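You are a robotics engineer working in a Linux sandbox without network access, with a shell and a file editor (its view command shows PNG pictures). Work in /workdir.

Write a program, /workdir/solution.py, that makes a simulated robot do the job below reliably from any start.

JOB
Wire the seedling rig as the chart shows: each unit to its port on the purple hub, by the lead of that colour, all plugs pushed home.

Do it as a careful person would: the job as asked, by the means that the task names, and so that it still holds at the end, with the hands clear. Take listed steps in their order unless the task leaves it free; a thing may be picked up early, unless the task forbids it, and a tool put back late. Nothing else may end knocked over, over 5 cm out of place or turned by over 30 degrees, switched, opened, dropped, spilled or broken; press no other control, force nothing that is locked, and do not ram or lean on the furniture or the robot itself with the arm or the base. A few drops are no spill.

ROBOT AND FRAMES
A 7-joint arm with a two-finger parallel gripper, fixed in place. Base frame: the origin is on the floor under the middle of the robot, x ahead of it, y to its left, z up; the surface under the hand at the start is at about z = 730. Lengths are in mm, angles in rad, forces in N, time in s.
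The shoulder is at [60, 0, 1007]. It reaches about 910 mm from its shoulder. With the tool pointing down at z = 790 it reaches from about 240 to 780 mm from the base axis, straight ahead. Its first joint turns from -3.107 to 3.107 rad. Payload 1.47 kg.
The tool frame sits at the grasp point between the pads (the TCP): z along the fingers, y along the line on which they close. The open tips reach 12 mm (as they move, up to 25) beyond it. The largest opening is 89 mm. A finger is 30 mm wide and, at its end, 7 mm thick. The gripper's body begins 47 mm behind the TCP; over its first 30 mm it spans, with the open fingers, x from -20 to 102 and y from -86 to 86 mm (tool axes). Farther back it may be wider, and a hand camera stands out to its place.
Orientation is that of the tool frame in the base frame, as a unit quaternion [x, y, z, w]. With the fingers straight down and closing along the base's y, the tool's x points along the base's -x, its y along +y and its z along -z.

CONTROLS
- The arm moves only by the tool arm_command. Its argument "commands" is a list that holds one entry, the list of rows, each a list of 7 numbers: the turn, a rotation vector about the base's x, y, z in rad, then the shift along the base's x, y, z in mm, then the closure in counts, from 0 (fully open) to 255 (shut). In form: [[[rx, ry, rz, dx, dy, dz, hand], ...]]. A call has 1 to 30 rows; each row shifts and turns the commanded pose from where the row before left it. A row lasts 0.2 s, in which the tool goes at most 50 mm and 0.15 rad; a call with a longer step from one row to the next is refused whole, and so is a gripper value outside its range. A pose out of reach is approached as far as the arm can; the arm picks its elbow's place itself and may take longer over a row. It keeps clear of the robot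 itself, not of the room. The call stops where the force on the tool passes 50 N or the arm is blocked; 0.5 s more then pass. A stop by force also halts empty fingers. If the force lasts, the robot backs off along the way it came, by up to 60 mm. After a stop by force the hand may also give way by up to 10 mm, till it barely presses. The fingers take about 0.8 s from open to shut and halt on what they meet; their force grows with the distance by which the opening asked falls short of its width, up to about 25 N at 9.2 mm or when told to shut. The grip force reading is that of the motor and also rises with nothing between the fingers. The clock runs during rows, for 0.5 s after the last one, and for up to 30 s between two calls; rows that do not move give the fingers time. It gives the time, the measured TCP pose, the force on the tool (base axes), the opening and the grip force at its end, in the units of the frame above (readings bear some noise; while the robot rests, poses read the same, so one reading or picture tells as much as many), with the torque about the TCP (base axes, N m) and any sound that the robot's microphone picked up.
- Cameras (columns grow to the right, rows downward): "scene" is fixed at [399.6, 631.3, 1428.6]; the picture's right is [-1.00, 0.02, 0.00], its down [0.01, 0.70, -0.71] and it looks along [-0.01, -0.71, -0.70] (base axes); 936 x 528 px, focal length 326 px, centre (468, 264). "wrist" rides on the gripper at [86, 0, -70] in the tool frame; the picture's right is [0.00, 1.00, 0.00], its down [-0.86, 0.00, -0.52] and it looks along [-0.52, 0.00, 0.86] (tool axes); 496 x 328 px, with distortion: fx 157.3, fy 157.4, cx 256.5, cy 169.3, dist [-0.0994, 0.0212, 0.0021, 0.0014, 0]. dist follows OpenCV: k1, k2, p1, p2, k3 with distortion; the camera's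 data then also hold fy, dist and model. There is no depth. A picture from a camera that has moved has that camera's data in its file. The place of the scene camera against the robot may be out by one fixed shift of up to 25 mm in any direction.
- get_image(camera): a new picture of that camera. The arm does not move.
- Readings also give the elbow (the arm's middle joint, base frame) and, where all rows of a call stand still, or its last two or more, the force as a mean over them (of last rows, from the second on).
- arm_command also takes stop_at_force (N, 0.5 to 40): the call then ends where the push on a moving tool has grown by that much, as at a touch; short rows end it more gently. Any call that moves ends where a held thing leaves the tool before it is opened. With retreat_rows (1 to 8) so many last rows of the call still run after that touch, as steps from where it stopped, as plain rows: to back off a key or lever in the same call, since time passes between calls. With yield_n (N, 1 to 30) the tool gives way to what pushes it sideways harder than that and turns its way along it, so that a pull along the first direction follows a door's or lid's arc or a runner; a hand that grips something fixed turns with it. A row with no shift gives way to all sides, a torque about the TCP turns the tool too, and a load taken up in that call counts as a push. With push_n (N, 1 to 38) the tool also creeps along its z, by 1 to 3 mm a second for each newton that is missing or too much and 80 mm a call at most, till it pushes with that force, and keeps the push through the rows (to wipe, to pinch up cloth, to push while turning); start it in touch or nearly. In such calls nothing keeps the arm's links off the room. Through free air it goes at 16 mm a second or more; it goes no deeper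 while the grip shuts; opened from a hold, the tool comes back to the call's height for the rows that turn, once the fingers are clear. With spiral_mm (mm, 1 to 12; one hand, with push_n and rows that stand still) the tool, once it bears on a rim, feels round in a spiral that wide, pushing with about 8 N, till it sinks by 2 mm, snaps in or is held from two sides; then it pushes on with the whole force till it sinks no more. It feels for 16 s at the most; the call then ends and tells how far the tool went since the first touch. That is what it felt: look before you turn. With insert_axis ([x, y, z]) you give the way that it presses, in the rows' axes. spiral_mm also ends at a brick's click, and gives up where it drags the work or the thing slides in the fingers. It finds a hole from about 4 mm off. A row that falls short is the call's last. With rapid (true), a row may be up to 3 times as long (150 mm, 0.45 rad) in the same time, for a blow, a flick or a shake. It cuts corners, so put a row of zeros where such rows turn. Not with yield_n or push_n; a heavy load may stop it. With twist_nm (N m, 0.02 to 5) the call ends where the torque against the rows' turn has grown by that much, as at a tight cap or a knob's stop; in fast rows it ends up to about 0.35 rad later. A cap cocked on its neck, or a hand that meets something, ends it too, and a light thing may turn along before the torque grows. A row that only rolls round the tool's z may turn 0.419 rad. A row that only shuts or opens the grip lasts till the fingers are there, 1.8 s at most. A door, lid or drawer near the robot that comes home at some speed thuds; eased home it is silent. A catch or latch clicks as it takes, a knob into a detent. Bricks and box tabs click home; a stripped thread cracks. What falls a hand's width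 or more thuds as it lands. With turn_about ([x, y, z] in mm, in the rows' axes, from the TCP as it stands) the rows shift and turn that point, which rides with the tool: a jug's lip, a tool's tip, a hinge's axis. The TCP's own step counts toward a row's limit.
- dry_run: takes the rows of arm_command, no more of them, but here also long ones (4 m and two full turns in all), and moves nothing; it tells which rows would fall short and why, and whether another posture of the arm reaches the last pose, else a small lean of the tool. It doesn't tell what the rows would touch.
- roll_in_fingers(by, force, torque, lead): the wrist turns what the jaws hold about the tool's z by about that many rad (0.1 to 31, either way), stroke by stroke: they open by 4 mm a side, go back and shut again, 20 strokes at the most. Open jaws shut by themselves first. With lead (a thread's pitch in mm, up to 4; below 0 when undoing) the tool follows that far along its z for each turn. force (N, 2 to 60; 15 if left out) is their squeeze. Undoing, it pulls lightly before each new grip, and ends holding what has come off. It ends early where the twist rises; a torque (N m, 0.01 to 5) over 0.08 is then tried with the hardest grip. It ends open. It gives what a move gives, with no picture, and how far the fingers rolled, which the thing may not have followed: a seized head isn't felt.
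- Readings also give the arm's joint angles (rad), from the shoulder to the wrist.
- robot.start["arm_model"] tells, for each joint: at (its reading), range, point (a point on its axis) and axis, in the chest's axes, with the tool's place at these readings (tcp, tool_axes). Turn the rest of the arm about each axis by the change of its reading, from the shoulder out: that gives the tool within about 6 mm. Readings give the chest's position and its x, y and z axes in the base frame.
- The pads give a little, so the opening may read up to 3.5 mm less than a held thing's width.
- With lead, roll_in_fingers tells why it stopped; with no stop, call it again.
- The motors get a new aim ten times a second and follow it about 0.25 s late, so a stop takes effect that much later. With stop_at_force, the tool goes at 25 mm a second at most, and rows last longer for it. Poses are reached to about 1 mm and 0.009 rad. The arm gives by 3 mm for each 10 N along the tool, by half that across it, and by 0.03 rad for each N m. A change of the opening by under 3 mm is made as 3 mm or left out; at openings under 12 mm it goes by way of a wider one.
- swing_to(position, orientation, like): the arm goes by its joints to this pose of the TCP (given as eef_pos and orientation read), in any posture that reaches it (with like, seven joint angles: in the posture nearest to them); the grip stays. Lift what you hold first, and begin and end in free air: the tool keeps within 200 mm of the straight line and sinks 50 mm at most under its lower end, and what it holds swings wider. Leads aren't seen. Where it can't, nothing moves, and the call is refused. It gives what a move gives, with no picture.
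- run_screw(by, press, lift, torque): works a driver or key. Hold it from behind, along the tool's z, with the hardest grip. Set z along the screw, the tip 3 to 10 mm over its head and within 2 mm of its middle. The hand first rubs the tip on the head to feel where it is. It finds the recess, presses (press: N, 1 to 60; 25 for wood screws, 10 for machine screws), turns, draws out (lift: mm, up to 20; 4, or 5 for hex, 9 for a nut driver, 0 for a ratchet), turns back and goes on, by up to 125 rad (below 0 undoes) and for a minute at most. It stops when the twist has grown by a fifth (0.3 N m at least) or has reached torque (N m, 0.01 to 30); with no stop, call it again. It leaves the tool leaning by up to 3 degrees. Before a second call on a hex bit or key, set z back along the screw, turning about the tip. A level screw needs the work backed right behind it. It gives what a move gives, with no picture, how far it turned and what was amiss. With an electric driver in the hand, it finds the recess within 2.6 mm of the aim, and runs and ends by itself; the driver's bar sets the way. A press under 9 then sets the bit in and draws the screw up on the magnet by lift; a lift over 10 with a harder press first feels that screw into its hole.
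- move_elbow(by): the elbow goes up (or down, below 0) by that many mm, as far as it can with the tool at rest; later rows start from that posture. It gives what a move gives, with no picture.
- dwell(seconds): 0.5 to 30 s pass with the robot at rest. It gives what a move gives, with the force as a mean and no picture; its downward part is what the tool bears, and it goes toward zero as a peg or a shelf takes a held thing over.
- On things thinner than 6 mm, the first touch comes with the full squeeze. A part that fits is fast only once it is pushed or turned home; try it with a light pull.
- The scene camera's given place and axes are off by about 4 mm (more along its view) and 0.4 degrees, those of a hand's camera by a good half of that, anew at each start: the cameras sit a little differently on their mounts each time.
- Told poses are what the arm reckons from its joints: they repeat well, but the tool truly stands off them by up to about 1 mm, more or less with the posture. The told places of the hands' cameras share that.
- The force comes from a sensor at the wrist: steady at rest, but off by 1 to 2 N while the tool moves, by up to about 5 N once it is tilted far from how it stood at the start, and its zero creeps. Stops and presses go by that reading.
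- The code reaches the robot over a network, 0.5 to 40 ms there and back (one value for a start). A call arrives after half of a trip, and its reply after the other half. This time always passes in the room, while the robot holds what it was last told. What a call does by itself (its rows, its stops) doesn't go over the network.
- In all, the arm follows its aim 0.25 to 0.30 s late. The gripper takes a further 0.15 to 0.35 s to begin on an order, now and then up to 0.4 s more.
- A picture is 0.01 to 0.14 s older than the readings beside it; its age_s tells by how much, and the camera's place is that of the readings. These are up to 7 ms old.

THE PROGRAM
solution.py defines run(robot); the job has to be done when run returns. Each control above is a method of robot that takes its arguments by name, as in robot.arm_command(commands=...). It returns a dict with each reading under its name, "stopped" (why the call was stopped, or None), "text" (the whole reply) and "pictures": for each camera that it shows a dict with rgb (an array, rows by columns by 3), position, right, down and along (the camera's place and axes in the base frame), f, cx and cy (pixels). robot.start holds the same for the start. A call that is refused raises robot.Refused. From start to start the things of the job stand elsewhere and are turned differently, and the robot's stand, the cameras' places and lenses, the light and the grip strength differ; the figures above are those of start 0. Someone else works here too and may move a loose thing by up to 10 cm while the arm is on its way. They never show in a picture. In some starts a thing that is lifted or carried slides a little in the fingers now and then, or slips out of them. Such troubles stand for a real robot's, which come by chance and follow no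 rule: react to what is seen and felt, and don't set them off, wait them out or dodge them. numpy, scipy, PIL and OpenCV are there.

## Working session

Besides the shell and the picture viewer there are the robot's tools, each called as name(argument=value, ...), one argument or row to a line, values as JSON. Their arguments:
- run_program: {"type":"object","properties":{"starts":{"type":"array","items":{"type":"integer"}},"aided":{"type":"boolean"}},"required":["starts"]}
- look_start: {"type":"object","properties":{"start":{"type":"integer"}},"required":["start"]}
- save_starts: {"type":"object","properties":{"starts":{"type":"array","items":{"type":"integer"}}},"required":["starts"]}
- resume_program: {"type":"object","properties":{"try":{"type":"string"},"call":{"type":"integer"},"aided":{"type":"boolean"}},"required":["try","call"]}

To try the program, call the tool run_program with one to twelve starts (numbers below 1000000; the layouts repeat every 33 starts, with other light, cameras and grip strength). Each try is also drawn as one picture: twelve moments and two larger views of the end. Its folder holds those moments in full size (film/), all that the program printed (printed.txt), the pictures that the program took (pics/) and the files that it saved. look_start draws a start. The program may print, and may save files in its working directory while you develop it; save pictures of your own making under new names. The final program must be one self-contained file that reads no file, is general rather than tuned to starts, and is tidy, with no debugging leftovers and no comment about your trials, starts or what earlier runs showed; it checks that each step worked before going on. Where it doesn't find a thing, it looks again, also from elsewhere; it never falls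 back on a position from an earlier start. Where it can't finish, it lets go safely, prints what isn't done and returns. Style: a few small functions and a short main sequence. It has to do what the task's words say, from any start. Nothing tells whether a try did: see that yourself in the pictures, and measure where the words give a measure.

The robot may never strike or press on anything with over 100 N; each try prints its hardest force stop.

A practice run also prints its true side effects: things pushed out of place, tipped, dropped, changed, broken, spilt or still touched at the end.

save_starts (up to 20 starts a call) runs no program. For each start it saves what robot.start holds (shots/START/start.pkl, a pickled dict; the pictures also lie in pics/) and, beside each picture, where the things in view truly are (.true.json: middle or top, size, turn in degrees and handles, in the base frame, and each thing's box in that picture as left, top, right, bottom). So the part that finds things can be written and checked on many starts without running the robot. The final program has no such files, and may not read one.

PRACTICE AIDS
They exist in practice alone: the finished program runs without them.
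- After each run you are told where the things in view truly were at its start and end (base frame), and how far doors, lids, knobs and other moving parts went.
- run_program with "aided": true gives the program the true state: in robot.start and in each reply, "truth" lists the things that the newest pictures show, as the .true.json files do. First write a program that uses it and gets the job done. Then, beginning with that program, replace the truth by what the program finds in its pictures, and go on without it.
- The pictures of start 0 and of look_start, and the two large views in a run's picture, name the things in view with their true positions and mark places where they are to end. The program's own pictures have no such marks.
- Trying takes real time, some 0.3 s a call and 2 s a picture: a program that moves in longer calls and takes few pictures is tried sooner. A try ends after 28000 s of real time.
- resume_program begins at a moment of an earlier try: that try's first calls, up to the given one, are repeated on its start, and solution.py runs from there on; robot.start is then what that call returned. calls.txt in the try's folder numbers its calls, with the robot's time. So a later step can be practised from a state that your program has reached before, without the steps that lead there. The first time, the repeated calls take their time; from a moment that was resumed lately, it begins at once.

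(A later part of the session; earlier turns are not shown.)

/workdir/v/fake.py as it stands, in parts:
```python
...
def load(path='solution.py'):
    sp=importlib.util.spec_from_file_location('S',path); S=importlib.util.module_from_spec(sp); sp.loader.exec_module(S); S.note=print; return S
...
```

```bash
cd /workdir && cat src/50_plan.py src/dev.py
```

```text
# The posture above the pick; the way to the place where the plug is taken anew, if it has to be.
Plan = namedtuple("Plan", "plug posture pick goal way")


def hold_point(lean):
    """The middle of the line along which the pads hold a plug that was taken from the bench."""
    ahead, _, up = axes_of([0, 0, 0, 0, lean])
    corner, above = np.array([-np.copysign(HALF_PAD, lean), 0, TIP]), RADIUS - 1.3
    along = np.clip(above / np.tan(2 * lean + 1e-6), -HALF_PAD, HALF_PAD)
    return corner + above * up + along * ahead


def pin_point(colour):
    """Where the tip of the pin is, in the tool frame, once a plug is taken to be pushed in."""
    return hold_point(TAKE) + (BEHIND + BODY / 2 + PIN[colour]) * axes_of([0, 0, 0, 0, TAKE])[0]


def taking(plug, lean):
    """The pose in which the fingers are about a lying plug."""
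    return pose_with(hold_point(lean), plug.place - (lean == TAKE) * BEHIND * toward(plug.heading), plug.heading, lean)


def leaning(plug, lean):
    """The poses in which the fingers stay about a lying plug while the hand leans over its cord."""
    return [raised(taking(plug, step), 1.0) for step in np.linspace(lean, TAKE, 9)]


def lifted(pick, goal):
    """The way up from a pick. It starts toward the goal, so that a taut cord gets slack."""
    high = aloft(pick)
    high[:2] += 0.35 * (goal - pick)[:2]
    return [raised(pick, 15), high]


def has_room(plug):
    """Whether the hand can lean over a plug's cord where it lies."""
    pick = taking(plug, TAKE)
    pads = pick[:3] + grid([0, 0, 0], 25, 20, 5) @ turn(plug.heading * UP).T
    return not ground(pads, 3).any() and headroom(pick[:3] + HAND @ axes_of(pick).T, 4).min() > 8


def plugging_ways(colour, pick, name, seated):
    """Each (cost, poses) way from a pick to a socket. Cords are brought in from the front."""
    socket = SOCKETS[name]
    side = socket[1] if name in PORTS else np.clip(1.7 * socket[1], -230, 230) * (abs(socket[1]) > 50)
    for skew, sign in itertools.product((0.3, 0.45, 0.6) if name in UNITS else (0.3, 0.6, 0.85), (-1, 1)):
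        home = pose_with(pin_point(colour), socket - PIN[colour] * UP, np.pi + sign * skew, TAKE - np.pi / 2)
        camera = home[:3] + 120 * toward(home[3])
        crowd = sum(np.linalg.norm((SOCKETS[other] - camera)[:2]) < 25 for other in seated)
        for extra, (front, lean) in enumerate(((-90, 0), (-90, home[4]), (-10, 0))):
            via = aloft(np.array([front, side, 0, home[3], lean]))
            cost = crowd + 0.3 * abs(wrap(home[3] - pick[3])) + 0.25 * extra
            yield cost, [pick, *lifted(pick, via), via, aloft(home), home]


def best_way(chain, postures, ease, ways):
    """The cheapest of some (cost, poses) ways from any of some postures: (posture's number, poses) or None."""
    least, best, alive = np.inf, None, np.flatnonzero(ease > 0.08)
    for extra, way in sorted(ways, key=lambda entry: entry[0]):
        if not len(alive) or extra + 0.3 > least:
            break
        cost = extra + strain(postures[alive], np.minimum(ease[alive], chain.follow(postures[alive], way)[1]))
        if cost.min() < least:
            least, best = cost.min(), (alive[cost.argmin()], way)
    return best


def plan_direct(arm, plug, ways):
    """How to take a plug where it lies so that one of its ways can be followed, or None."""
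    pick = taking(plug, TAKE)
    if not has_room(plug):
        return None
    starts = arm.chain.postures(aloft(pick), arm.posture)
    best = best_way(arm.chain, *arm.chain.follow(starts, [aloft(pick), pick]), ways(pick))
    return best and Plan(plug, starts[best[0]], pick, None, None)


def free_places(sight, plug, name, anchor):
    """Places on the bench to lay a plug for its socket, best first. Anchor is where its cord is fast."""
    points = grid([-130, 0, 2], 90, 440, 5)
    mess = cv2.blur(np.where(sight.shows(points), sight.view.sample(sight.clutter, points), 0.1), (17, 11))
    points, mess = points[8:-7:2, 8:-8:2].reshape(-1, 3) + (RADIUS - 2) * UP, mess[8:-7:2, 8:-8:2].ravel()
    trail = (plug.place if anchor is None else anchor) - points
    length = np.linalg.norm(trail, axis=1)
    cost = 40 * mess + np.linalg.norm(points - plug.place, axis=1) / 300 + np.abs(points[:, 0] + 130) / 80
    cost[(np.linalg.norm(points - SOCKETS[name], axis=1) > 380) | (length > 300) & (anchor is not None)] = np.inf
    places = []
    for stretch, heading in itertools.product(range(-400, 400, 80), (-1.9, -1.57, -1.2, -0.8, 0.8, 1.2, 1.57, 1.9)):
        costs = np.where(np.abs(points[:, 1] - stretch - 35) < 40, cost + trail @ toward(heading) / (length + 30), np.inf)
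        places.append((costs.min(), Plug(points[costs.argmin()], heading, 1.0)))
    return [place for cost, place in sorted(places, key=lambda entry: entry[0]) if np.isfinite(cost) and has_room(place)]


def plan_staged(arm, plug, goals, ways):
    """How to take a plug from above and take it anew at one of the goals, or None."""
    chain, picks = arm.chain, []
    for lean in (0.0, 0.35, -0.35, 0.7):
        pick = taking(plug, lean)
        starts = chain.postures(aloft(pick), arm.posture)
        postures, ease = chain.follow(starts, [aloft(pick), pick])
        if (ease > 0.1).any():
            picks.append((pick, starts[ease > 0.1], postures[ease > 0.1]))
    for goal, (pick, starts, postures) in itertools.product(goals, picks[:2]):
        down, short = taking(goal, pick[4]), wrap(goal.heading - plug.heading)
        back = aloft(down) - [*70 * toward(goal.heading), 0, 0]
        for by in (short, short - 2 * np.pi * np.sign(short))[:1 + (abs(short) > 2.2)]:
            low, high = lifted(pick, back)
            way = [pick, low, high, np.r_[(high + back)[:3] / 2, pick[3] + by / 2, pick[4]], back, raised(down, 14)]
            ends, ease = chain.follow(postures, way + leaning(goal, pick[4]))
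            best = best_way(chain, ends, ease, ways(taking(goal, TAKE)))
            if best:
                return Plan(plug, starts[best[0]], pick, goal, way)
    return None
import pickle, time, traceback
LOG = []
T0 = time.time()
def note(*a):
    with open("log.txt", "a") as f:
        print(*a, file=f)
def fmt(p):
    return f"({p.place[0]:.1f},{p.place[1]:.1f},{p.place[2]:.0f} h{p.heading:.2f} s{p.score:.2f})"
class Spy:
    def __init__(s, robot):
        s.r = robot; s.start = robot.start; s.Refused = robot.Refused; s.n = 0; s.truth = robot.start.get("truth"); s.last = robot.start
    def __getattr__(s, name):
        def call(**k):
            s.n += 1
            try:
                r = getattr(s.r, name)(**k)
            except s.Refused as e:
                note(f"  #{s.n} {name} REFUSED", e); raise
            s.truth = r.get("truth", s.truth)
            if name == "get_image":
                LOG.append(dict(n=s.n, cam=k["camera"], pic=r["pictures"][k["camera"]], truth=r.get("truth"), state={a: b for a, b in s.last.items() if a not in ("pictures", "truth")}))
                note(f"  #{s.n} pic {k['camera']} {len(LOG)-1}")
            elif name != "dry_run":
                s.last = r
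                opts = {a: b for a, b in k.items() if a not in ("commands", "position", "orientation", "like")}
                note(f"  #{s.n} {name[:5]}", len(k["commands"][0]) if "commands" in k else "", opts or "", "t", r["clock"], "real", round(time.time() - T0), r["eef_pos"], "F", r.get("mean force", r["ft_force"]), "w", r["grip_width"], "q", [round(v, 2) for v in r["joint angles"]], r.get("heard", ""), (r["stopped"] or "")[:110])
                if r.get("heard") or (r["stopped"] and "stop_at_force" not in k): note(f"EVENT #{s.n}", r.get("heard", ""), (r["stopped"] or "")[:160])
            return r
        return call
def truth_near(arm, colour, place):
    out = []
    for t in arm.robot.truth or []:
        if t["name"].endswith((colour or "") + " plug"):
            c = (np.array(t["centre"]) - arm.origin) @ arm.frame
            out.append((np.linalg.norm(c - place), f"true({c[0]:.1f},{c[1]:.1f},{c[2]:.1f} h{wrap(np.radians(t.get('yaw', 0) + 90) - arm.chain.yaw):.2f} tilt{t.get('tilt')})"))
    return min(out)[1] if out and min(out)[0] < 70 else ""
ARMS = []
_init = Arm.__init__
def _new(self, robot):
    _init(self, robot); ARMS.append(self)
Arm.__init__ = _new
_run = run
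def run(robot):
    spy = Spy(robot)
    try:
        _run(spy)
    except Exception:
        note(traceback.format_exc()); print("EXC")
    arm = ARMS[0]
    pickle.dump(dict(log=LOG, origin=arm.origin, frame=arm.frame, mount=arm.mount, tint=arm.tint), open("data.pkl", "wb"))
```

```bash
cd /workdir && cat src/60_work.py
```

```text
def let_go(arm, by=35.0):
    """Open the fingers and draw them back along themselves."""
    arm.open_to(OPEN)
    arm.shift(-by * arm.axes[:, 2], 3)
    arm.go(aloft(arm.pose))


def shut_on_plug(arm):
    arm.open_to(0)
    if abs(arm.width - 2 * RADIUS) > 1.5:
        raise Trouble("the fingers did not shut on the plug alone")


def grip(arm, pick, height):
    """Come down about a lying plug from a height, feel for the bench and shut the fingers."""
    arm.go(raised(pick, height))
    arm.settle(raised(pick, height))
    arm.rows([(np.zeros(3), -by * UP) for by in [3] * (height // 5) + [1] * (4 + height - 3 * (height // 5))], stop_at_force=3)
    note("touch", np.round(arm.place - pick[:3], 2).tolist())  # DEV
    if arm.place[2] > pick[2] + 1.2:
        raise Trouble("something lies under the fingers")
    arm.shift([*(pick[:3] - arm.place)[:2], 1.5])
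    shut_on_plug(arm)


def take(arm, colour, plan):
    """Take a lying plug as planned, after a last look from close by."""
    arm.open_to(OPEN)
    travel(arm, aloft(plan.pick), plan.posture)
    arm.go(raised(plan.pick, 50))
    plug = Sight(arm, arm.look()).fit(colour, plan.plug.place)
    note("close look", fmt(plug), "planned", fmt(plan.plug), truth_near(arm, colour, plug.place))  # DEV
    if plug.score < 0.6 or abs(wrap(plug.heading - plan.plug.heading)) > 0.3:
        raise Trouble("the plug doesn't lie where it did")
    grip(arm, taking(plug, plan.pick[4]), 15)


def carry(arm, *poses):
    if not arm.go(*poses, stride=25) or arm.width < RADIUS:
        raise Trouble("the plug was lost or caught on the way")


def set_down(arm, way):
    """Carry the held plug along a way that ends just above the bench, and lower it."""
    carry(arm, *way)
    arm.shift([0, 0, -14], 7, stop_at_force=3)


def take_anew(arm, colour, plan):
    """Set the held plug down and lean over its cord. The fingers stay near it, so that the cord can't turn it."""
    set_down(arm, plan.way[1:])
    note("set down", np.round(arm.place - taking(plan.goal, plan.pick[4])[:3], 1).tolist())  # DEV
    arm.open_to(2 * RADIUS + 3.5)
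    if not arm.go(*leaning(plan.goal, plan.pick[4]), stop_at_force=12):
        raise Trouble("something is in the way of the hand")
    plug, way = Sight(arm, arm.look()).fit(colour, plan.goal.place), toward(plan.goal.heading)
    note("caged look", fmt(plug), "planned", fmt(plan.goal), truth_near(arm, colour, plug.place), arm.width)  # DEV
    slid = (plug.place - plan.goal.place) @ way * (plug.score > 0.6 and toward(plug.heading) @ way > 0.8)
    grip(arm, taking(plan.goal._replace(place=plan.goal.place + slid * way), TAKE), 2)


def tap(arm, spot):
    """Go over a spot and come down till the pin touches. Returns how far below the spot the TCP then is."""
    off = spot - arm.place
    arm.rows([(np.zeros(3), max(off[2] + 2, 0) * UP), (np.zeros(3), off * (1, 1, 0))])
    arm.shift((spot[2] - 6 - arm.place[2]) * UP, int(arm.place[2] - spot[2]) + 6, stop_at_force=3)
    note("tap", np.round(arm.place - spot, 2).tolist())  # DEV
    return spot[2] - arm.place[2]


def push(arm, zero, force, floor):
    """Push down in small steps, giving way sideways, up to a force or a height. Tells whether the plug snapped in."""
    heard = len(arm.sounds)
    for _ in range(45):
        load = arm.force - zero
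        note("push", np.round(arm.pose, 2).tolist(), np.round(load, 1).tolist(), "left", round(arm.place[2] - floor, 1))  # DEV
        if "snap" in arm.sounds[heard:] or load[2] > force or arm.place[2] < floor - 5:
            break
        arm.shift([*np.clip(0.2 * load[:2] - 0.15 * arm.outward, -0.8, 0.8), -1.3 if np.linalg.norm(load[:2]) < 2 else -0.5])
    return "snap" in arm.sounds[heard:]


def relax(arm, zero):
    """Give way to the load on the hand."""
    for _ in range(4):
        load = arm.force - zero
        if np.linalg.norm(load) > 2:
            arm.shift(load * (0.2, 0.2, 0.35))


def insert(arm, home, depth):
    """Feel for the socket with the pin and push. Returns how far the plug stays out, or None if it snapped in."""
    ahead, aside, rim = toward(home[3]), toward(home[3] + np.pi / 2), home[:3] + depth * UP
    hover = raised(home, depth + 7) + [*6.5 * aside, 0, 0]
    carry(arm, hover)
    arm.look()  # DEV
    note("hover", truth_near(arm, None, arm.place), "tip", np.round(arm.place + (home[:3] * 0), 1).tolist())  # DEV
    arm.settle(hover)
    arm.rest(3)
    zero = arm.force
    rim[2] -= tap(arm, rim + 6.5 * aside)
    note("deck", round(rim[2] - home[2] - depth, 1))  # DEV
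    for a, b in TAPS:
        if tap(arm, rim + a * ahead + b * aside) < 0.7:
            continue
        snapped = push(arm, zero, 8, rim[2] - depth)
        if snapped or arm.place[2] < rim[2] - 2.8:
            snapped = snapped or push(arm, zero, 20, rim[2] - depth)
            relax(arm, zero)
            return None if snapped else arm.place[2] - rim[2] + depth
        relax(arm, zero)
    raise Trouble("the pin did not find the hole")


def press_home(arm, socket, out):
    """Press a plug that stands out of its socket home, with the fingertips behind its body."""
    arm.open_to(OPEN)
    for higher in (0, 3, 6):
        over = pose_with(TIP * UP, socket + (BODY + np.clip(out, 4, 9) + 1 + higher) * UP, arm.pose[3], 0.0)
        arm.go(over, stop_at_force=12)
        arm.settle(over)
        arm.rest(3)
        zero = arm.force
        arm.open_to(0)
        note("press", arm.width, np.round(arm.force - zero, 1).tolist())  # DEV
        snapped = push(arm, zero, 33, socket[2] + BODY + TIP - 3)
        relax(arm, zero)
        arm.open_to(OPEN)
        if snapped:
            return
    raise Trouble("the plug did not snap in")


def plug_in(arm, name, colour, home):
    """Push the held plug home from above its socket, and let go."""
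    out = insert(arm, home, PIN[colour])
    if out is not None:
        press_home(arm, SOCKETS[name], out)
    let_go(arm)


def draw_out(arm, name, colour, side):
    """Unplug a lead, lift it clear, lay its loose end on the free bench to one side and plug it in again."""
    socket, plans = SOCKETS[name], []
    for heading in (0.0, 0.8, -0.8):
        home, ways = pose_with(TIP * UP, socket + 6 * UP, heading, 0.0), []
        for height, far, lean in itertools.product((480, 400), (260, 160), (0.0, 0.7)):
            way = [np.array([x, socket[1] + side * y, z, heading, lean]) for x, y, z in
                   [(socket[0] - 30, 0, height), (-140, far, height), (-140, far, 300), (-110, 0, 200)]]
            ways.append((lean - (height + far) / 100, [home, aloft(home), *way, aloft(home)]))
        starts = arm.chain.postures(aloft(home), arm.posture)
        best = best_way(arm.chain, *arm.chain.follow(starts, [aloft(home), home]), ways)
        if best:
            break
    else:
        raise Trouble("the lead can't be lifted")
    arm.open_to(OPEN)
    travel(arm, aloft(home), starts[best[0]])
    arm.go(raised(home, 40))
    arm.settle(raised(home, 40))
    if not arm.go(home, stride=8, stop_at_force=8):
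        raise Trouble("something is in the way of the hand")
    shut_on_plug(arm)
    return best[1]


class Job:
    """What is plugged in so far, and where the loose plugs were last seen."""

    TOUR = [(-80, 300), (-80, -300), (-90, 0), (60, 320), (60, -320), (-100, 160), (-100, -160), (-60, 470), (-60, -450)]

    def __init__(self, arm):
        self.arm, self.seated, self.hints, self.tried = arm, {}, {colour: [] for colour in PIN}, []

    def survey(self):
        for spot in self.TOUR[:2]:
            sight = Sight(self.arm, look_at(self.arm, spot, 270, (0, 0.4, -0.4)))
            for colour in PIN:
                self.hints[colour] += [plug.place for plug in sight.plugs(colour, np.array([*spot, 0]), 250) if plug.score > 0.8][:1]

    def end_of(self, colour):
        """The socket that holds a plug of a lead, or None."""
        return next((name for name, lead in self.seated.items() if lead == colour), None)

    def search(self, colour):
        """A sight and the loose plugs of a lead in it."""
        anchor, spots = SOCKETS.get(self.end_of(colour)), []
        for spot in self.hints[colour] + self.TOUR:
            spot = np.array([*spot[:2], 0.0]) if anchor is None else dragged(np.array([*spot[:2], 0.0]), anchor)
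            if any(np.linalg.norm(spot - other) < 70 for other in spots):
                continue
            spots.append(spot)
            sight = Sight(self.arm, look_at(self.arm, spot, 250, (0, 0.5, -0.5)))
            plugs = [plug for plug in sight.plugs(colour, spot, 200) if plug.score > 0.82 and
                     (anchor is None or not sight.behind(plug.place, anchor))][:2]
            note("search", colour, np.round(spot[:2]).tolist(), [fmt(plug) for plug in plugs])  # DEV
            if plugs:
                self.hints[colour] = [plug.place for plug in plugs] + self.hints[colour][-1:]
                return sight, plugs
        raise Lost("no loose plug was found")

    def plan(self, colour, name, ways):
        """Find a loose plug of a lead and plan how to take it for a socket."""
        arm, (sight, plugs) = self.arm, self.search(colour)
        mess = [sight.mess(plug.place, plug.heading, range(-22, 16, 3), (-20, -16, -12, 12, 16, 20))
                + sum(np.linalg.norm(plug.place - place) < 8 for place in self.tried) for plug in plugs]
        note("mess", np.round(mess, 2).tolist())  # DEV
        plugs = [plugs[i] for i in np.argsort(mess) if mess[i] < min(mess) + 0.03]
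        plan = next(filter(None, (plan_direct(arm, plug, ways) for plug in plugs)), None)
        if not plan:
            middle = np.array([-110, 0.6 * plugs[0].place[1] + 0.3 * SOCKETS[name][1], 0])
            sight = Sight(arm, look_at(arm, middle, 300, (0, 0.3, -0.3)))
            plan = plan_staged(arm, plugs[0], free_places(sight, plugs[0], name, SOCKETS.get(self.end_of(colour))), ways)
        if not plan:
            raise Lost("the plug is out of the hand's reach")
        return plan

    def connect(self, colour, name):
        """Put a loose plug of a lead into a socket."""
        arm, ways = self.arm, lambda pick: plugging_ways(colour, pick, name, self.seated)
        plan = self.plan(colour, name, ways)
        note("PLAN", colour, name, fmt(plan.plug), "lean", round(plan.pick[4], 2), "to", plan.goal and fmt(plan.goal))  # DEV
        self.tried.append(plan.plug.place)
        take(arm, colour, plan)
        self.hints[colour] = [place for place in self.hints[colour] if place is not plan.plug.place] + [plan.plug.place]
        if plan.goal:
            take_anew(arm, colour, plan)
        best = best_way(arm.chain, arm.posture[None], np.ones(1), ways(arm.pose))
        if not best:
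            raise Trouble("the arm can't bring the plug to its socket")
        way = best[1]
        carry(arm, *way[1:-1])
        try:
            plug_in(arm, name, colour, way[-1])
        except Trouble:
            if arm.closure == 255 and arm.width > RADIUS:
                set_down(arm, [raised(arm.pose, 20), *way[-2:0:-1]])
            raise
        self.seated[name] = colour

    def lay_out(self, colour, side):
        """Bring the loose end of a half-plugged lead back to the free bench."""
        name = self.end_of(colour)
        note("DRAW OUT", colour, name, side)  # DEV
        way = draw_out(self.arm, name, colour, side)
        del self.seated[name]
        self.hints[colour] = [way[4][:3]]
        self.arm.shift(20 * UP, 5)
        carry(self.arm, *way[1:])
        plug_in(self.arm, name, colour, way[0])
        self.seated[name] = colour

    def wire(self, colour, unit, port):
        """Try for a while to plug in both ends of a lead."""
        misses, side = 0, np.sign(SOCKETS[unit][1])
        for _ in range(8):
            name = next((name for name in (port, unit) if name not in self.seated), None)
            if name is None or misses >= 3 and not self.end_of(colour):
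                return
            try:
                if misses >= 3:
                    misses, side = 0, -side
                    self.lay_out(colour, -side)
                self.connect(colour, name)
                misses = 0
            except Trouble as trouble:
                note("TROUBLE", colour, trouble)  # DEV
                misses += 3 if isinstance(trouble, Lost) else 1
                let_go(self.arm, 10)


def dragged(place, socket):
    """About where a plug ends when the other end of its cord goes to a socket."""
    off = (place - socket) * (1, 1, 0)
    return socket * (1, 1, 0) + off * min(1.0, 340 / np.linalg.norm(off))


def run(robot):
    arm = Arm(robot)
    arm.open_to(OPEN)
    find_rig(arm)
    measure_rig(arm)
    job = Job(arm)
    job.survey()
    for _ in range(2):
        for colour, unit, port in CHART:
            if port in job.seated and unit in job.seated: continue  # DEV
            job.wire(colour, unit, port)
            look_at(arm, (20, 0), 280, (0, .3, -.3)); note("OVERVIEW", colour, len(LOG) - 1)  # DEV
    print("Not done:", [name for name in SOCKETS if name not in job.seated])
```

```bash
cd /workdir; ls runs; cat v/lg.sh; cat v/lay.py; cat v/show.py; cat v/ov.py
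```

```text
002_start1
004_start0
005_start0
006_start0
007_start0
008_start0
009_start1
009_start2
009_start3
009_start4
010_start10
010_start11
010_start4
010_start5
010_start6
010_start7
010_start8
010_start9
011_start0
011_start1
012_start0
012_start1
012_start3
012_start7
#!/bin/bash
# condensed log: v/lg.sh run [pattern]
awk '/^  #/{n=$1; next} /^push/{gsub(/[][,]/,""); np++; lp=sprintf("(%d pushes, left %s F %s)",np,$NF,$9); p=1; next} /^tap/{gsub(/[][,]/,""); t=t sprintf("%.1f ",-$4); p=1; next} {if(p){print "   taps " t lp; t="";lp="";np=0}; p=0; print n, substr($0,1,150)}' /workdir/runs/$1/log.txt | grep -v "${2:-XXXX}"
import sys; sys.path.insert(0,'v')
from fake import *
import cv2
S=load(); hubs=pickle.load(open('v/hubs.pkl','rb')); ims=[]
for st in map(int,sys.argv[1:]):
    d=pickle.load(open(f'shots/{st}/start.pkl','rb'))
    v=S.View(d['pictures']['scene'],hubs[st][0]-[0,0,40],S.turn(hubs[st][1]*S.UP),np.zeros(6))
    im=v.sample(v.rgb,S.grid([40,20,3],240,560,1.8))[::-1,::-1,::-1].astype(np.uint8).copy()
    cv2.putText(im,str(st),(3,16),0,0.6,(255,0,255),2); ims.append(im)
while len(ims)%3: ims.append(np.zeros_like(ims[0]))
cv2.imwrite('v/a.png',np.vstack([np.hstack(ims[i:i+3]) for i in range(0,len(ims),3)]))
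import pickle,sys,cv2,numpy as np
run=sys.argv[1]; idx=[int(a) for a in sys.argv[3:]]; cols=int(sys.argv[2])
D=pickle.load(open(f'/workdir/runs/{run}/data.pkl','rb'))
ims=[]
for i in idx or range(len(D['log'])):
    im=np.ascontiguousarray(D['log'][i]['pic']['rgb'][...,::-1]).astype(np.uint8)
    if im.shape[1]!=496: im=cv2.resize(im,(496,328))
    cv2.putText(im,f"{i} #{D['log'][i]['n']}",(3,14),0,0.5,(255,0,255),1); ims.append(im)
while len(ims)%cols: ims.append(np.zeros_like(ims[0]))
cv2.imwrite('/workdir/v/a.png',np.vstack([np.hstack(ims[i:i+cols]) for i in range(0,len(ims),cols)]))
import pickle,sys,cv2,numpy as np,re
rows=[]
for run in sys.argv[1:]:
    D=pickle.load(open(f'/workdir/runs/{run}/data.pkl','rb'))
    idx=[(l.split()[1],int(l.split()[2])) for l in open(f'/workdir/runs/{run}/log.txt') if l.startswith('OVERVIEW')][:6]
    ims=[]
    for c,i in idx:
        im=np.ascontiguousarray(D['log'][i]['pic']['rgb'][0:210,90:420,::-1]).astype(np.uint8)
        im=cv2.resize(im,(495,315),interpolation=cv2.INTER_CUBIC); cv2.putText(im,f'{run} {c}',(3,14),0,0.5,(255,0,255),1); ims.append(im)
    while len(ims)%3: ims.append(np.zeros_like(ims[0]))
    rows+=[np.hstack(ims[i:i+3]) for i in range(0,len(ims),3)]
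cv2.imwrite('/workdir/v/a.png',np.vstack(rows))
```

View /workdir/start0/pics/000_scene.png

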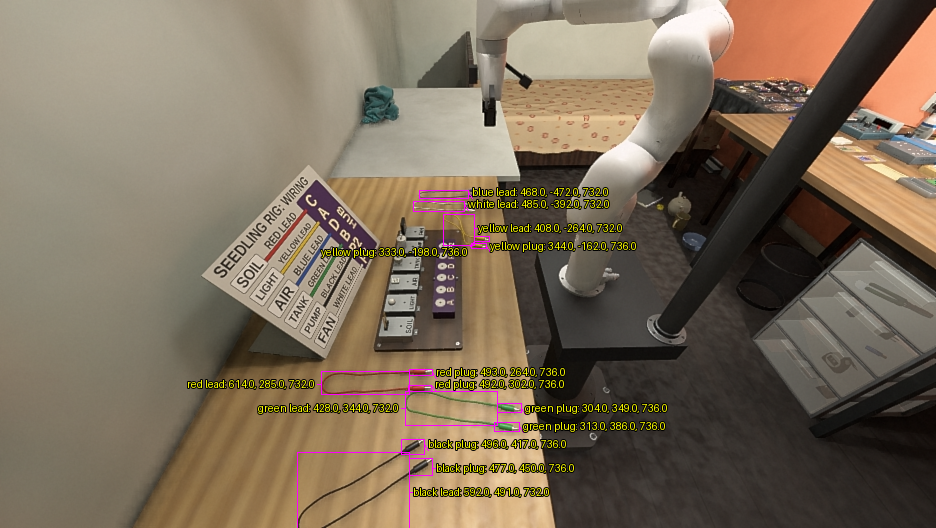

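View /workdir/v/a.png

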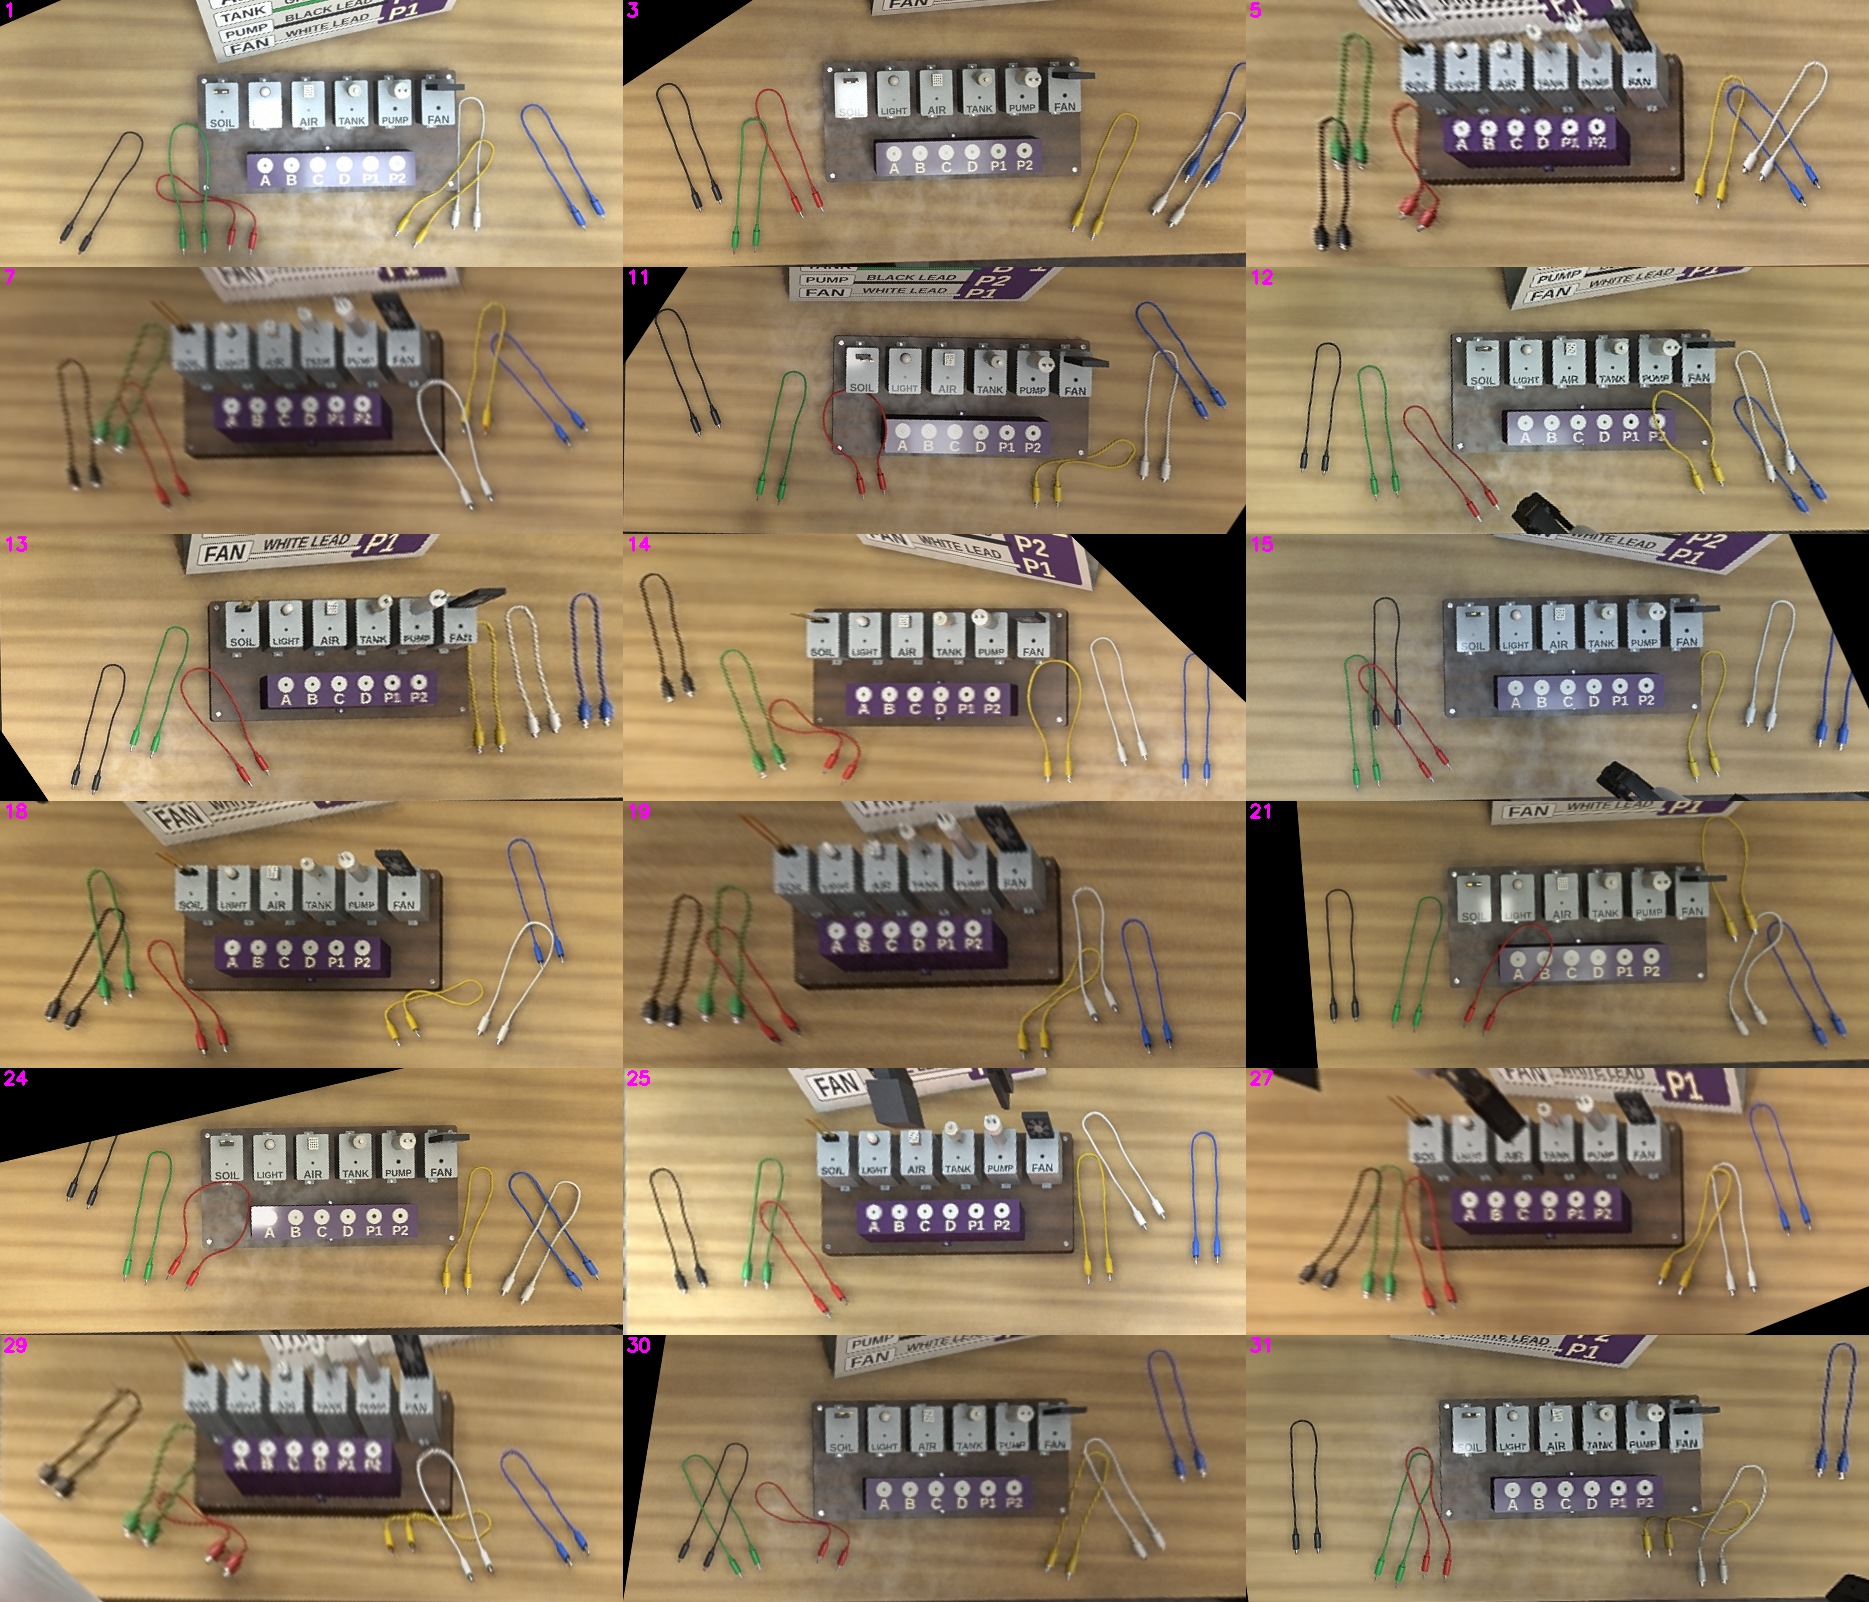

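```bash
cd /workdir && for r in 012_start3 012_start0 012_start7; do echo == $r; grep -E "^(PLAN|caged|TROUBLE|DRAW|deck)" runs/$r/log.txt | sed -e 's/planned ([^)]*)//' | cut -c1-120 | awk '/^PLAN/{printf "\n%s", $0; next} /^caged/{sub(/caged look \([^)]*\)/,""); printf " |%s", $0; next} {printf " | %s", $0}' | sed -e 's/ s[01]\.[0-9]*)/)/g; s/PLAN //; s/TROUBLE [a-z]* /T:/g; s/\.[0-9],/,/g' | cut -c1-190; echo; done; ls runs/012_start7 runs/012_start7/film
```

```text
== 012_start3

red C (-94,276,6 h-2.73) lean 0.0 to (-130,180,6 h-1.20) |  true(-131,174,6.0 h-1.60 tilt90) 15.6 | deck -0.3 | T:the pin did not find the hole
red C (-124,171,6 h-1.61) lean 1.05 to None | deck -0.6
red SOIL (-65,218,6 h-1.24) lean 0.0 to (-160,240,6 h1.90) | T:something lies under the fingers
red SOIL (-65,218,6 h-1.26) lean 0.0 to (-160,240,6 h1.90) | T:something lies under the fingers
red SOIL (-65,218,6 h-1.24) lean 0.0 to (-160,240,6 h1.90) | T:something lies under the fingers | DRAW OUT red C 1.0 | deck -0.6
red SOIL (-166,240,6 h1.37) lean 1.05 to None | deck 0.6
yellow A (-128,-222,6 h2.71) lean 0.0 to (-130,-160,6 h1.20) |  true(-129,-157,6.0 h1.31 tilt90) 15.6 | deck -0.7
yellow LIGHT (-150,-101,6 h-2.27) lean 0.0 to (-120,-150,6 h-1.57) |  true(-121,-154,6.0 h-1.78 tilt90) 15.6 | deck -0.6
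green B (-146,368,6 h1.98) lean 1.05 to None | deck -0.3
green TANK (-167,276,6 h2.07) lean 1.05 to None | deck 0.5
white P1 (-131,-397,6 h2.49) lean 0.0 to (-130,-310,6 h1.57) |   15.6 | deck -2.1
white FAN (-91,-322,6 h-2.29) lean 0.0 to (-130,-330,6 h-1.57) |   15.2 | deck -1.3
blue D (-66,-464,6 h2.49) lean 0.0 to (-130,-320,6 h1.57) |  true(-130,-318,6.0 h1.57 tilt90) 15.6 | deck 0.4
blue AIR (16,-334,6 h-1.65) lean 0.0 to (-130,-270,6 h-1.57) |  true(-126,-278,7.0 h2.03 tilt86) 15.6 | deck 10.7
black P2 (-83,451,6 h-2.79) lean 0.0 to (-130,240,6 h0.80) |  true(-127,239,10.0 h0.51 tilt88) 15.6 | deck 2.2
black PUMP (-114,172,6 h1.75) lean 0.0 to (-130,80,6 h1.57) |  true(-130,80,6.0 h-1.64 tilt90) 15.6 | deck 1.4

== 012_start0

red C (40,279,6 h-3.13) lean 0.0 to (-130,300,6 h1.57) |  true(-134,301,6.0 h2.04 tilt89) 15.6 | deck 1.1
red SOIL (100,273,6 h1.94) lean 0.0 to (-130,290,6 h1.57) |  true(-137,295,6.0 h2.10 tilt91) 15.6 | deck 5.4 | T:the plug did not snap in | T:no loose plug was found | DRAW OUT red C 1.0 | d
red SOIL (-57,235,6 h2.68) lean 0.0 to (-130,260,6 h1.57) | T:something lies under the fingers
red SOIL (-58,237,6 h2.68) lean 0.0 to (-130,260,6 h1.57) | T:something lies under the fingers
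red SOIL (-58,237,6 h2.68) lean 0.0 to (-130,260,6 h1.57) | T:something lies under the fingers | DRAW OUT red C -1.0 | deck -0.6
red SOIL (-146,-243,6 h-2.08) lean 0.35 to (-130,-90,6 h-1.57) |  true(-136,-93,6.0 h1.12 tilt90) 14.9 | T:something lies under the fingers
red SOIL (-137,-91,6 h-2.25) lean 0.35 to (-130,-10,6 h-1.57) |  true(-134,-12,6.0 h-2.20 tilt91) 15.1 | T:the fingers did not shut on the plug alone
yellow A (-116,-184,6 h2.87) lean 0.0 to (-130,-240,6 h-1.57) |  true(-131,-238,6.0 h-1.85 tilt90) 15.6 | deck -2.0
yellow LIGHT (-106,-73,6 h-1.77) lean 0.35 to (-130,-140,6 h-1.57) |  true(-129,-129,6.0 h-1.64 tilt90) 14.9 | deck -5.3 | T:the plug did not snap in
yellow LIGHT (41,47,18 h-1.88) lean -0.35 to (-130,60,6 h-1.90) | T:the plug doesn't lie where it did | T:no loose plug was found | DRAW OUT yellow A 1.0 | deck 2.3
yellow LIGHT (-99,323,6 h1.29) lean 1.05 to None | deck 0.7 | T:the plug did not snap in | T:no loose plug was found | DRAW OUT yellow A -1.0 | deck -0.5
yellow LIGHT (-126,-96,6 h-0.57) lean 0.0 to (-130,240,6 h1.57) |  true(-131,231,6.0 h1.42 tilt89) 15.6 | deck -6.2
green B (-139,400,6 h2.92) lean 1.05 to None | deck 0.7
green TANK (-165,276,6 h2.12) lean 0.0 to (-110,280,6 h1.57) |  true(-110,282,6.0 h1.66 tilt90) 15.6 | deck 0.2
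white P1 (-89,-379,6 h2.99) lean 1.05 to None | deck -1.5
white FAN (-88,-289,6 h-2.10) lean 0.0 to (-130,-300,6 h-1.57) |   15.6 | deck -1.2
blue D (-104,-440,6 h-3.12) lean 1.05 to None | deck 0.5
blue AIR (-51,-276,6 h-2.07) lean 0.0 to (-130,-270,6 h-1.57) |  true(-135,-274,6.0 h-2.07 tilt90) 15.6 | deck 3.9 | T:the pin did not find the hole
blue AIR (-131,-270,6 h-1.88) lean 0.35 to (-130,-170,6 h-1.57) |  true(-132,-166,6.0 h-1.85 tilt89) 14.9 | deck -0.0 | T:the plug is out of the hand's reach
red SOIL (-140,-9,6 h-2.51) lean 0.35 to (-130,-90,6 h-1.57) |  true(-132,-93,6.0 h-1.81 tilt90) 14.9 | deck 2.6 | T:the plug did not snap in | T:no loose plug was found | DRAW OUT red C 1.0
red SOIL (-122,228,6 h0.57) lean 0.0 to (-130,290,6 h1.57) |  true(-130,277,8.0 h-1.17 tilt73) 15.6 | deck -5.9 | T:the plug did not snap in | T:no loose plug was found | DRAW OUT red C -1.0
red SOIL (-119,-192,6 h2.79) lean 0.35 to (-130,130,6 h1.57) |  true(-130,118,7.0 h1.33 tilt83) 14.9 | deck -6.0 | T:the plug did not snap in | T:no loose plug was found | DRAW OUT red C 1.0
red SOIL (-118,234,6 h1.35) lean 1.05 to None | deck -1.0
black P2 (23,464,6 h-2.64) lean 0.35 to (-160,-170,6 h0.80) |  true(-166,-174,6.0 h0.94 tilt90) 14.9 | deck -3.9
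black PUMP (-160,78,6 h2.01) lean 0.35 to (-130,130,6 h1.57) |  true(-128,131,6.0 h1.64 tilt90) 15.6 | deck -0.8

== 012_start7

red C (-123,271,6 h-2.73) lean 1.05 to None | deck -0.1
red SOIL (-107,205,6 h2.31) lean 0.0 to (-130,270,6 h1.57) |  true(-131,271,7.0 h1.79 tilt85) 15.7 | deck -0.7
yellow A (2,-302,6 h3.03) lean 0.0 to (-130,-140,6 h0.80) |  true(-132,-137,7.0 h0.96 tilt80) 15.7 | deck 0.2
yellow LIGHT (-8,-168,18 h-1.54) lean 0.0 to (-130,-150,6 h-1.57) | T:something lies under the fingers | T:the plug is out of the hand's reach | DRAW OUT yellow A 1.0 | deck 1.3
yellow LIGHT (-158,335,6 h2.10) lean 1.05 to None | deck -0.7
green B (-5,377,6 h2.29) lean 0.0 to (-130,240,6 h-1.57) | T:something lies under the fingers
green B (-5,377,6 h2.29) lean 0.0 to (-130,240,6 h-1.57) | T:something lies under the fingers
green B (-4,376,6 h2.29) lean 0.0 to (-130,240,6 h-1.57) | T:something lies under the fingers
white P1 (-122,-299,6 h-2.51) lean 0.0 to (-130,-370,6 h-1.57) |   15.7 | deck 3.9
white FAN (-162,-250,6 h-2.23) lean 0.0 to (-130,-300,6 h-1.57) |   15.7 | deck -0.1
blue D (-2,-462,6 h-2.44) lean 0.0 to (-130,-240,6 h1.57) |  true(-135,-233,6.0 h2.04 tilt90) 15.7 | deck 4.0 | T:the plug did not snap in
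blue D (-58,-261,6 h-1.48) lean 0.0 to (-130,-350,6 h-1.90) |  true(-127,-350,6.0 h-1.85 tilt90) 15.7 | deck 1.2 | T:no loose plug was found | DRAW OUT blue D 1.0 | T:something is in the way
black P2 (-88,428,6 h-2.99) lean 0.0 to (-130,240,6 h-1.20) |  true(-129,242,6.0 h-1.03 tilt90) 15.7 | deck 3.1
black PUMP (-59,203,6 h1.59) lean 0.0 to (-130,150,6 h1.57) | T:something lies under the fingers
black PUMP (-59,202,6 h1.61) lean 0.0 to (-130,150,6 h1.57) | T:something lies under the fingers
black PUMP (-59,202,6 h1.59) lean 0.0 to (-130,150,6 h1.57) | T:something lies under the fingers | DRAW OUT black P2 -1.0 | deck 1.5
black PUMP (-100,-330,6 h-1.94) lean 0.0 to (-140,-340,6 h-1.90) |  true(-141,-341,6.0 h0.96 tilt90) 15.7 | T:the fingers did not shut on the plug alone
black PUMP (-140,-340,6 h-2.16) lean 1.05 to None | deck 2.0
green B (-5,376,6 h2.29) lean 0.0 to (-130,240,6 h-1.57) |  true(-117,224,7.0 h-1.14 tilt85) 15.7 | T:something lies under the fingers
green B (-106,252,6 h-0.06) lean 0.0 to (-130,190,6 h-1.90) | T:something lies under the fingers
green B (-105,253,6 h-0.09) lean 0.0 to (-130,190,6 h-1.90) | T:something lies under the fingers | T:no loose plug was found | DRAW OUT blue D 1.0 | T:something is in the way of the hand | T

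runs/012_start7:
calls.txt
data.pkl
film
film.png
log.txt
pics
printed.txt
solution.py

runs/012_start7/film:
00_0s.png
01_51s.png
02_89s.png
03_140s.png
04_225s.png
05_351s.png
06_489s.png
07_670s.png
08_825s.png
09_1016s.png
10_1187s.png
11_1460s.png
```

```bash
cd /workdir && cat v/fake.py v/t9.py; python - <<'P'
import pickle,numpy as np
d=pickle.load(open('shots/0/start.pkl','rb'))
print(d['arm_model']['range'], d['arm_model']['point'], d['arm_model']['tcp'])
hubs=pickle.load(open('v/hubs.pkl','rb'))
for s in range(33):
    o,y=hubs[s][:2]; c,sn=np.cos(y),np.sin(y); v=np.array([60,0])-o[:2]
    print(s,(round(c*v[0]+sn*v[1]),round(-sn*v[0]+c*v[1]),round(y,2)),end='; ')
P
```

```text
import pickle, numpy as np, importlib.util, sys
from scipy.spatial.transform import Rotation
def load(path='solution.py'):
    sp=importlib.util.spec_from_file_location('S',path); S=importlib.util.module_from_spec(sp); sp.loader.exec_module(S); S.note=print; return S
class Fake:
    "kinematics-only stand-in for planning tests"
    class Refused(Exception): pass
    def __init__(s,S,start):
        s.start=pickle.load(open(f'shots/{start}/start.pkl','rb')); s.S=S; s.ch=S.Chain(s.start,np.zeros(3),np.eye(3)); s.q=np.array(s.start['joint angles']); s.w=89; s.n=0
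    def rep(s):
        p,R=s.ch.forward(s.q[None])[:2]
        return {'eef_pos':p[0].tolist(),'orientation':Rotation.from_matrix(R[0]).as_quat().tolist(),'joint angles':s.q.tolist(),'stopped':None,'grip_width':s.w,'ft_force':[0,0,0],'clock':0}
    def swing_to(s,position,orientation,like): s.n+=1; s.q=np.array(like); return s.rep()
    def arm_command(s,commands,**k):
        s.n+=1
        p,R=[x[0] for x in s.ch.forward(s.q[None])[:2]]
        for r in commands[0]:
            p=p+r[3:6]; R=s.S.turn(r[:3])@R; s.w=89*(1-r[6]/255)
            s.q=s.ch.approach(s.q[None],p,R,4)[0][0]
        return s.rep()
    def get_image(s,camera): return {'pictures':s.start['pictures']}
import sys,time,json; sys.path.insert(0,'v')
from fake import *
S=load(); hubs=pickle.load(open('v/hubs.pkl','rb'))
class V:
    def sample(s,im,p): return np.zeros(p.shape[:2])
class Si:
    view=V(); clutter=None
    def shows(s,p): return np.ones(p.shape[:2],bool)
rng=np.random.default_rng(0)
for st in map(int,sys.argv[1:]):
    arm=S.Arm(Fake(S,st)); arm.set_frame(hubs[st][0]-[0,0,40],hubs[st][1])
    T=json.load(open(f'shots/{st}/pics/000_scene.true.json'))['things']
    out=[];t=time.time()
    for col,unit,port in S.CHART:
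        P=[]
        for x in T:
            if x['name']==col+' plug':
                h=np.radians(x['yaw']+90)-arm.chain.yaw
                if np.cos(h)>0: h+=np.pi
                P.append(S.Plug(((np.array(x['centre'])-arm.origin)@arm.frame)*[1,1,0]+[0,0,6],S.wrap(h),1))
        for p,name,anchor in zip(P,(port,unit),(None,S.SOCKETS[port])):
            if anchor is not None:
                pl=S.dragged(p.place,anchor)*[1,1,0]+[0,0,6]
                p=S.Plug(pl,S.wrap(np.sign(pl[1])*rng.uniform(1.2,3.3)),1)
            ways=lambda pick:S.plugging_ways(col,pick,name,{})
            if S.plan_direct(arm,p,ways): out.append('D'); continue
            goals=S.free_places(Si(),p,name,anchor)
            plan=S.plan_staged(arm,p,goals,ways)
            out.append(f'{[g is plan.goal for g in goals].index(True)}'+('' if plan.pick[4]==0 else f':{plan.pick[4]}') if plan else 'FAIL '+col+str(p.place.round())+str(round(p.heading,2)))
    print(st,arm.chain.shoulder.round()[:2],*out,'t',round(time.time()-t),flush=True)
[[-3.05433, 3.05433], [-2.02458, 2.05949], [-3.05433, 3.05433], [-0.05236, 3.15905], [-3.05433, 3.05433], [-1.65806, 3.10669], [-3.05433, 3.05433]] [[60.0, 0.0, 0.0], [60.0, 0.0, 0.0], [8.9, 57.8, 282.7], [41.6, 19.2, 296.5], [267.8, -247.7, 327.1], [267.8, -247.7, 327.1], [317.1, -305.6, 230.1]] [317.1, -305.6, 80.3]
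0 (-388, 6, np.float64(-0.03)); 1 (-556, -92, np.float64(0.77)); 2 (-460, -84, np.float64(0.77)); 3 (-509, 14, np.float64(0.77)); 4 (-457, 83, np.float64(0.84)); 5 (-456, 12, np.float64(0.77)); 6 (-559, -89, np.float64(0.77)); 7 (-462, 63, np.float64(0.77)); 8 (-461, 33, np.float64(0.8)); 9 (-563, -16, np.float64(0.8)); 10 (-396, 16, np.float64(0.0)); 11 (-460, 79, np.float64(0.8)); 12 (-459, 15, np.float64(0.77)); 13 (-458, 9, np.float64(0.77)); 14 (-392, 168, np.float64(0.0)); 15 (-458, -36, np.float64(0.77)); 16 (-458, -31, np.float64(0.77)); 17 (-392, -32, np.float64(0.0)); 18 (-392, 68, np.float64(0.0)); 19 (-509, -37, np.float64(0.77)); 20 (-455, 28, np.float64(0.8)); 21 (-457, 63, np.float64(0.77)); 22 (-555, 58, np.float64(0.77)); 23 (-396, 64, np.float64(0.0)); 24 (-510, 65, np.float64(0.77)); 25 (-392, 120, np.float64(0.0)); 26 (-461, -33, np.float64(0.77)); 27 (-461, 17, np.float64(0.77)); 28 (-457, 114, np.float64(0.77)); 29 (-502, 82, np.float64(0.8)); 30 (-503, -31, np.float64(0.77)); 31 (-458, -36, np.float64(0.77)); 32 (-396, 60, np.float64(0.0)); 
```

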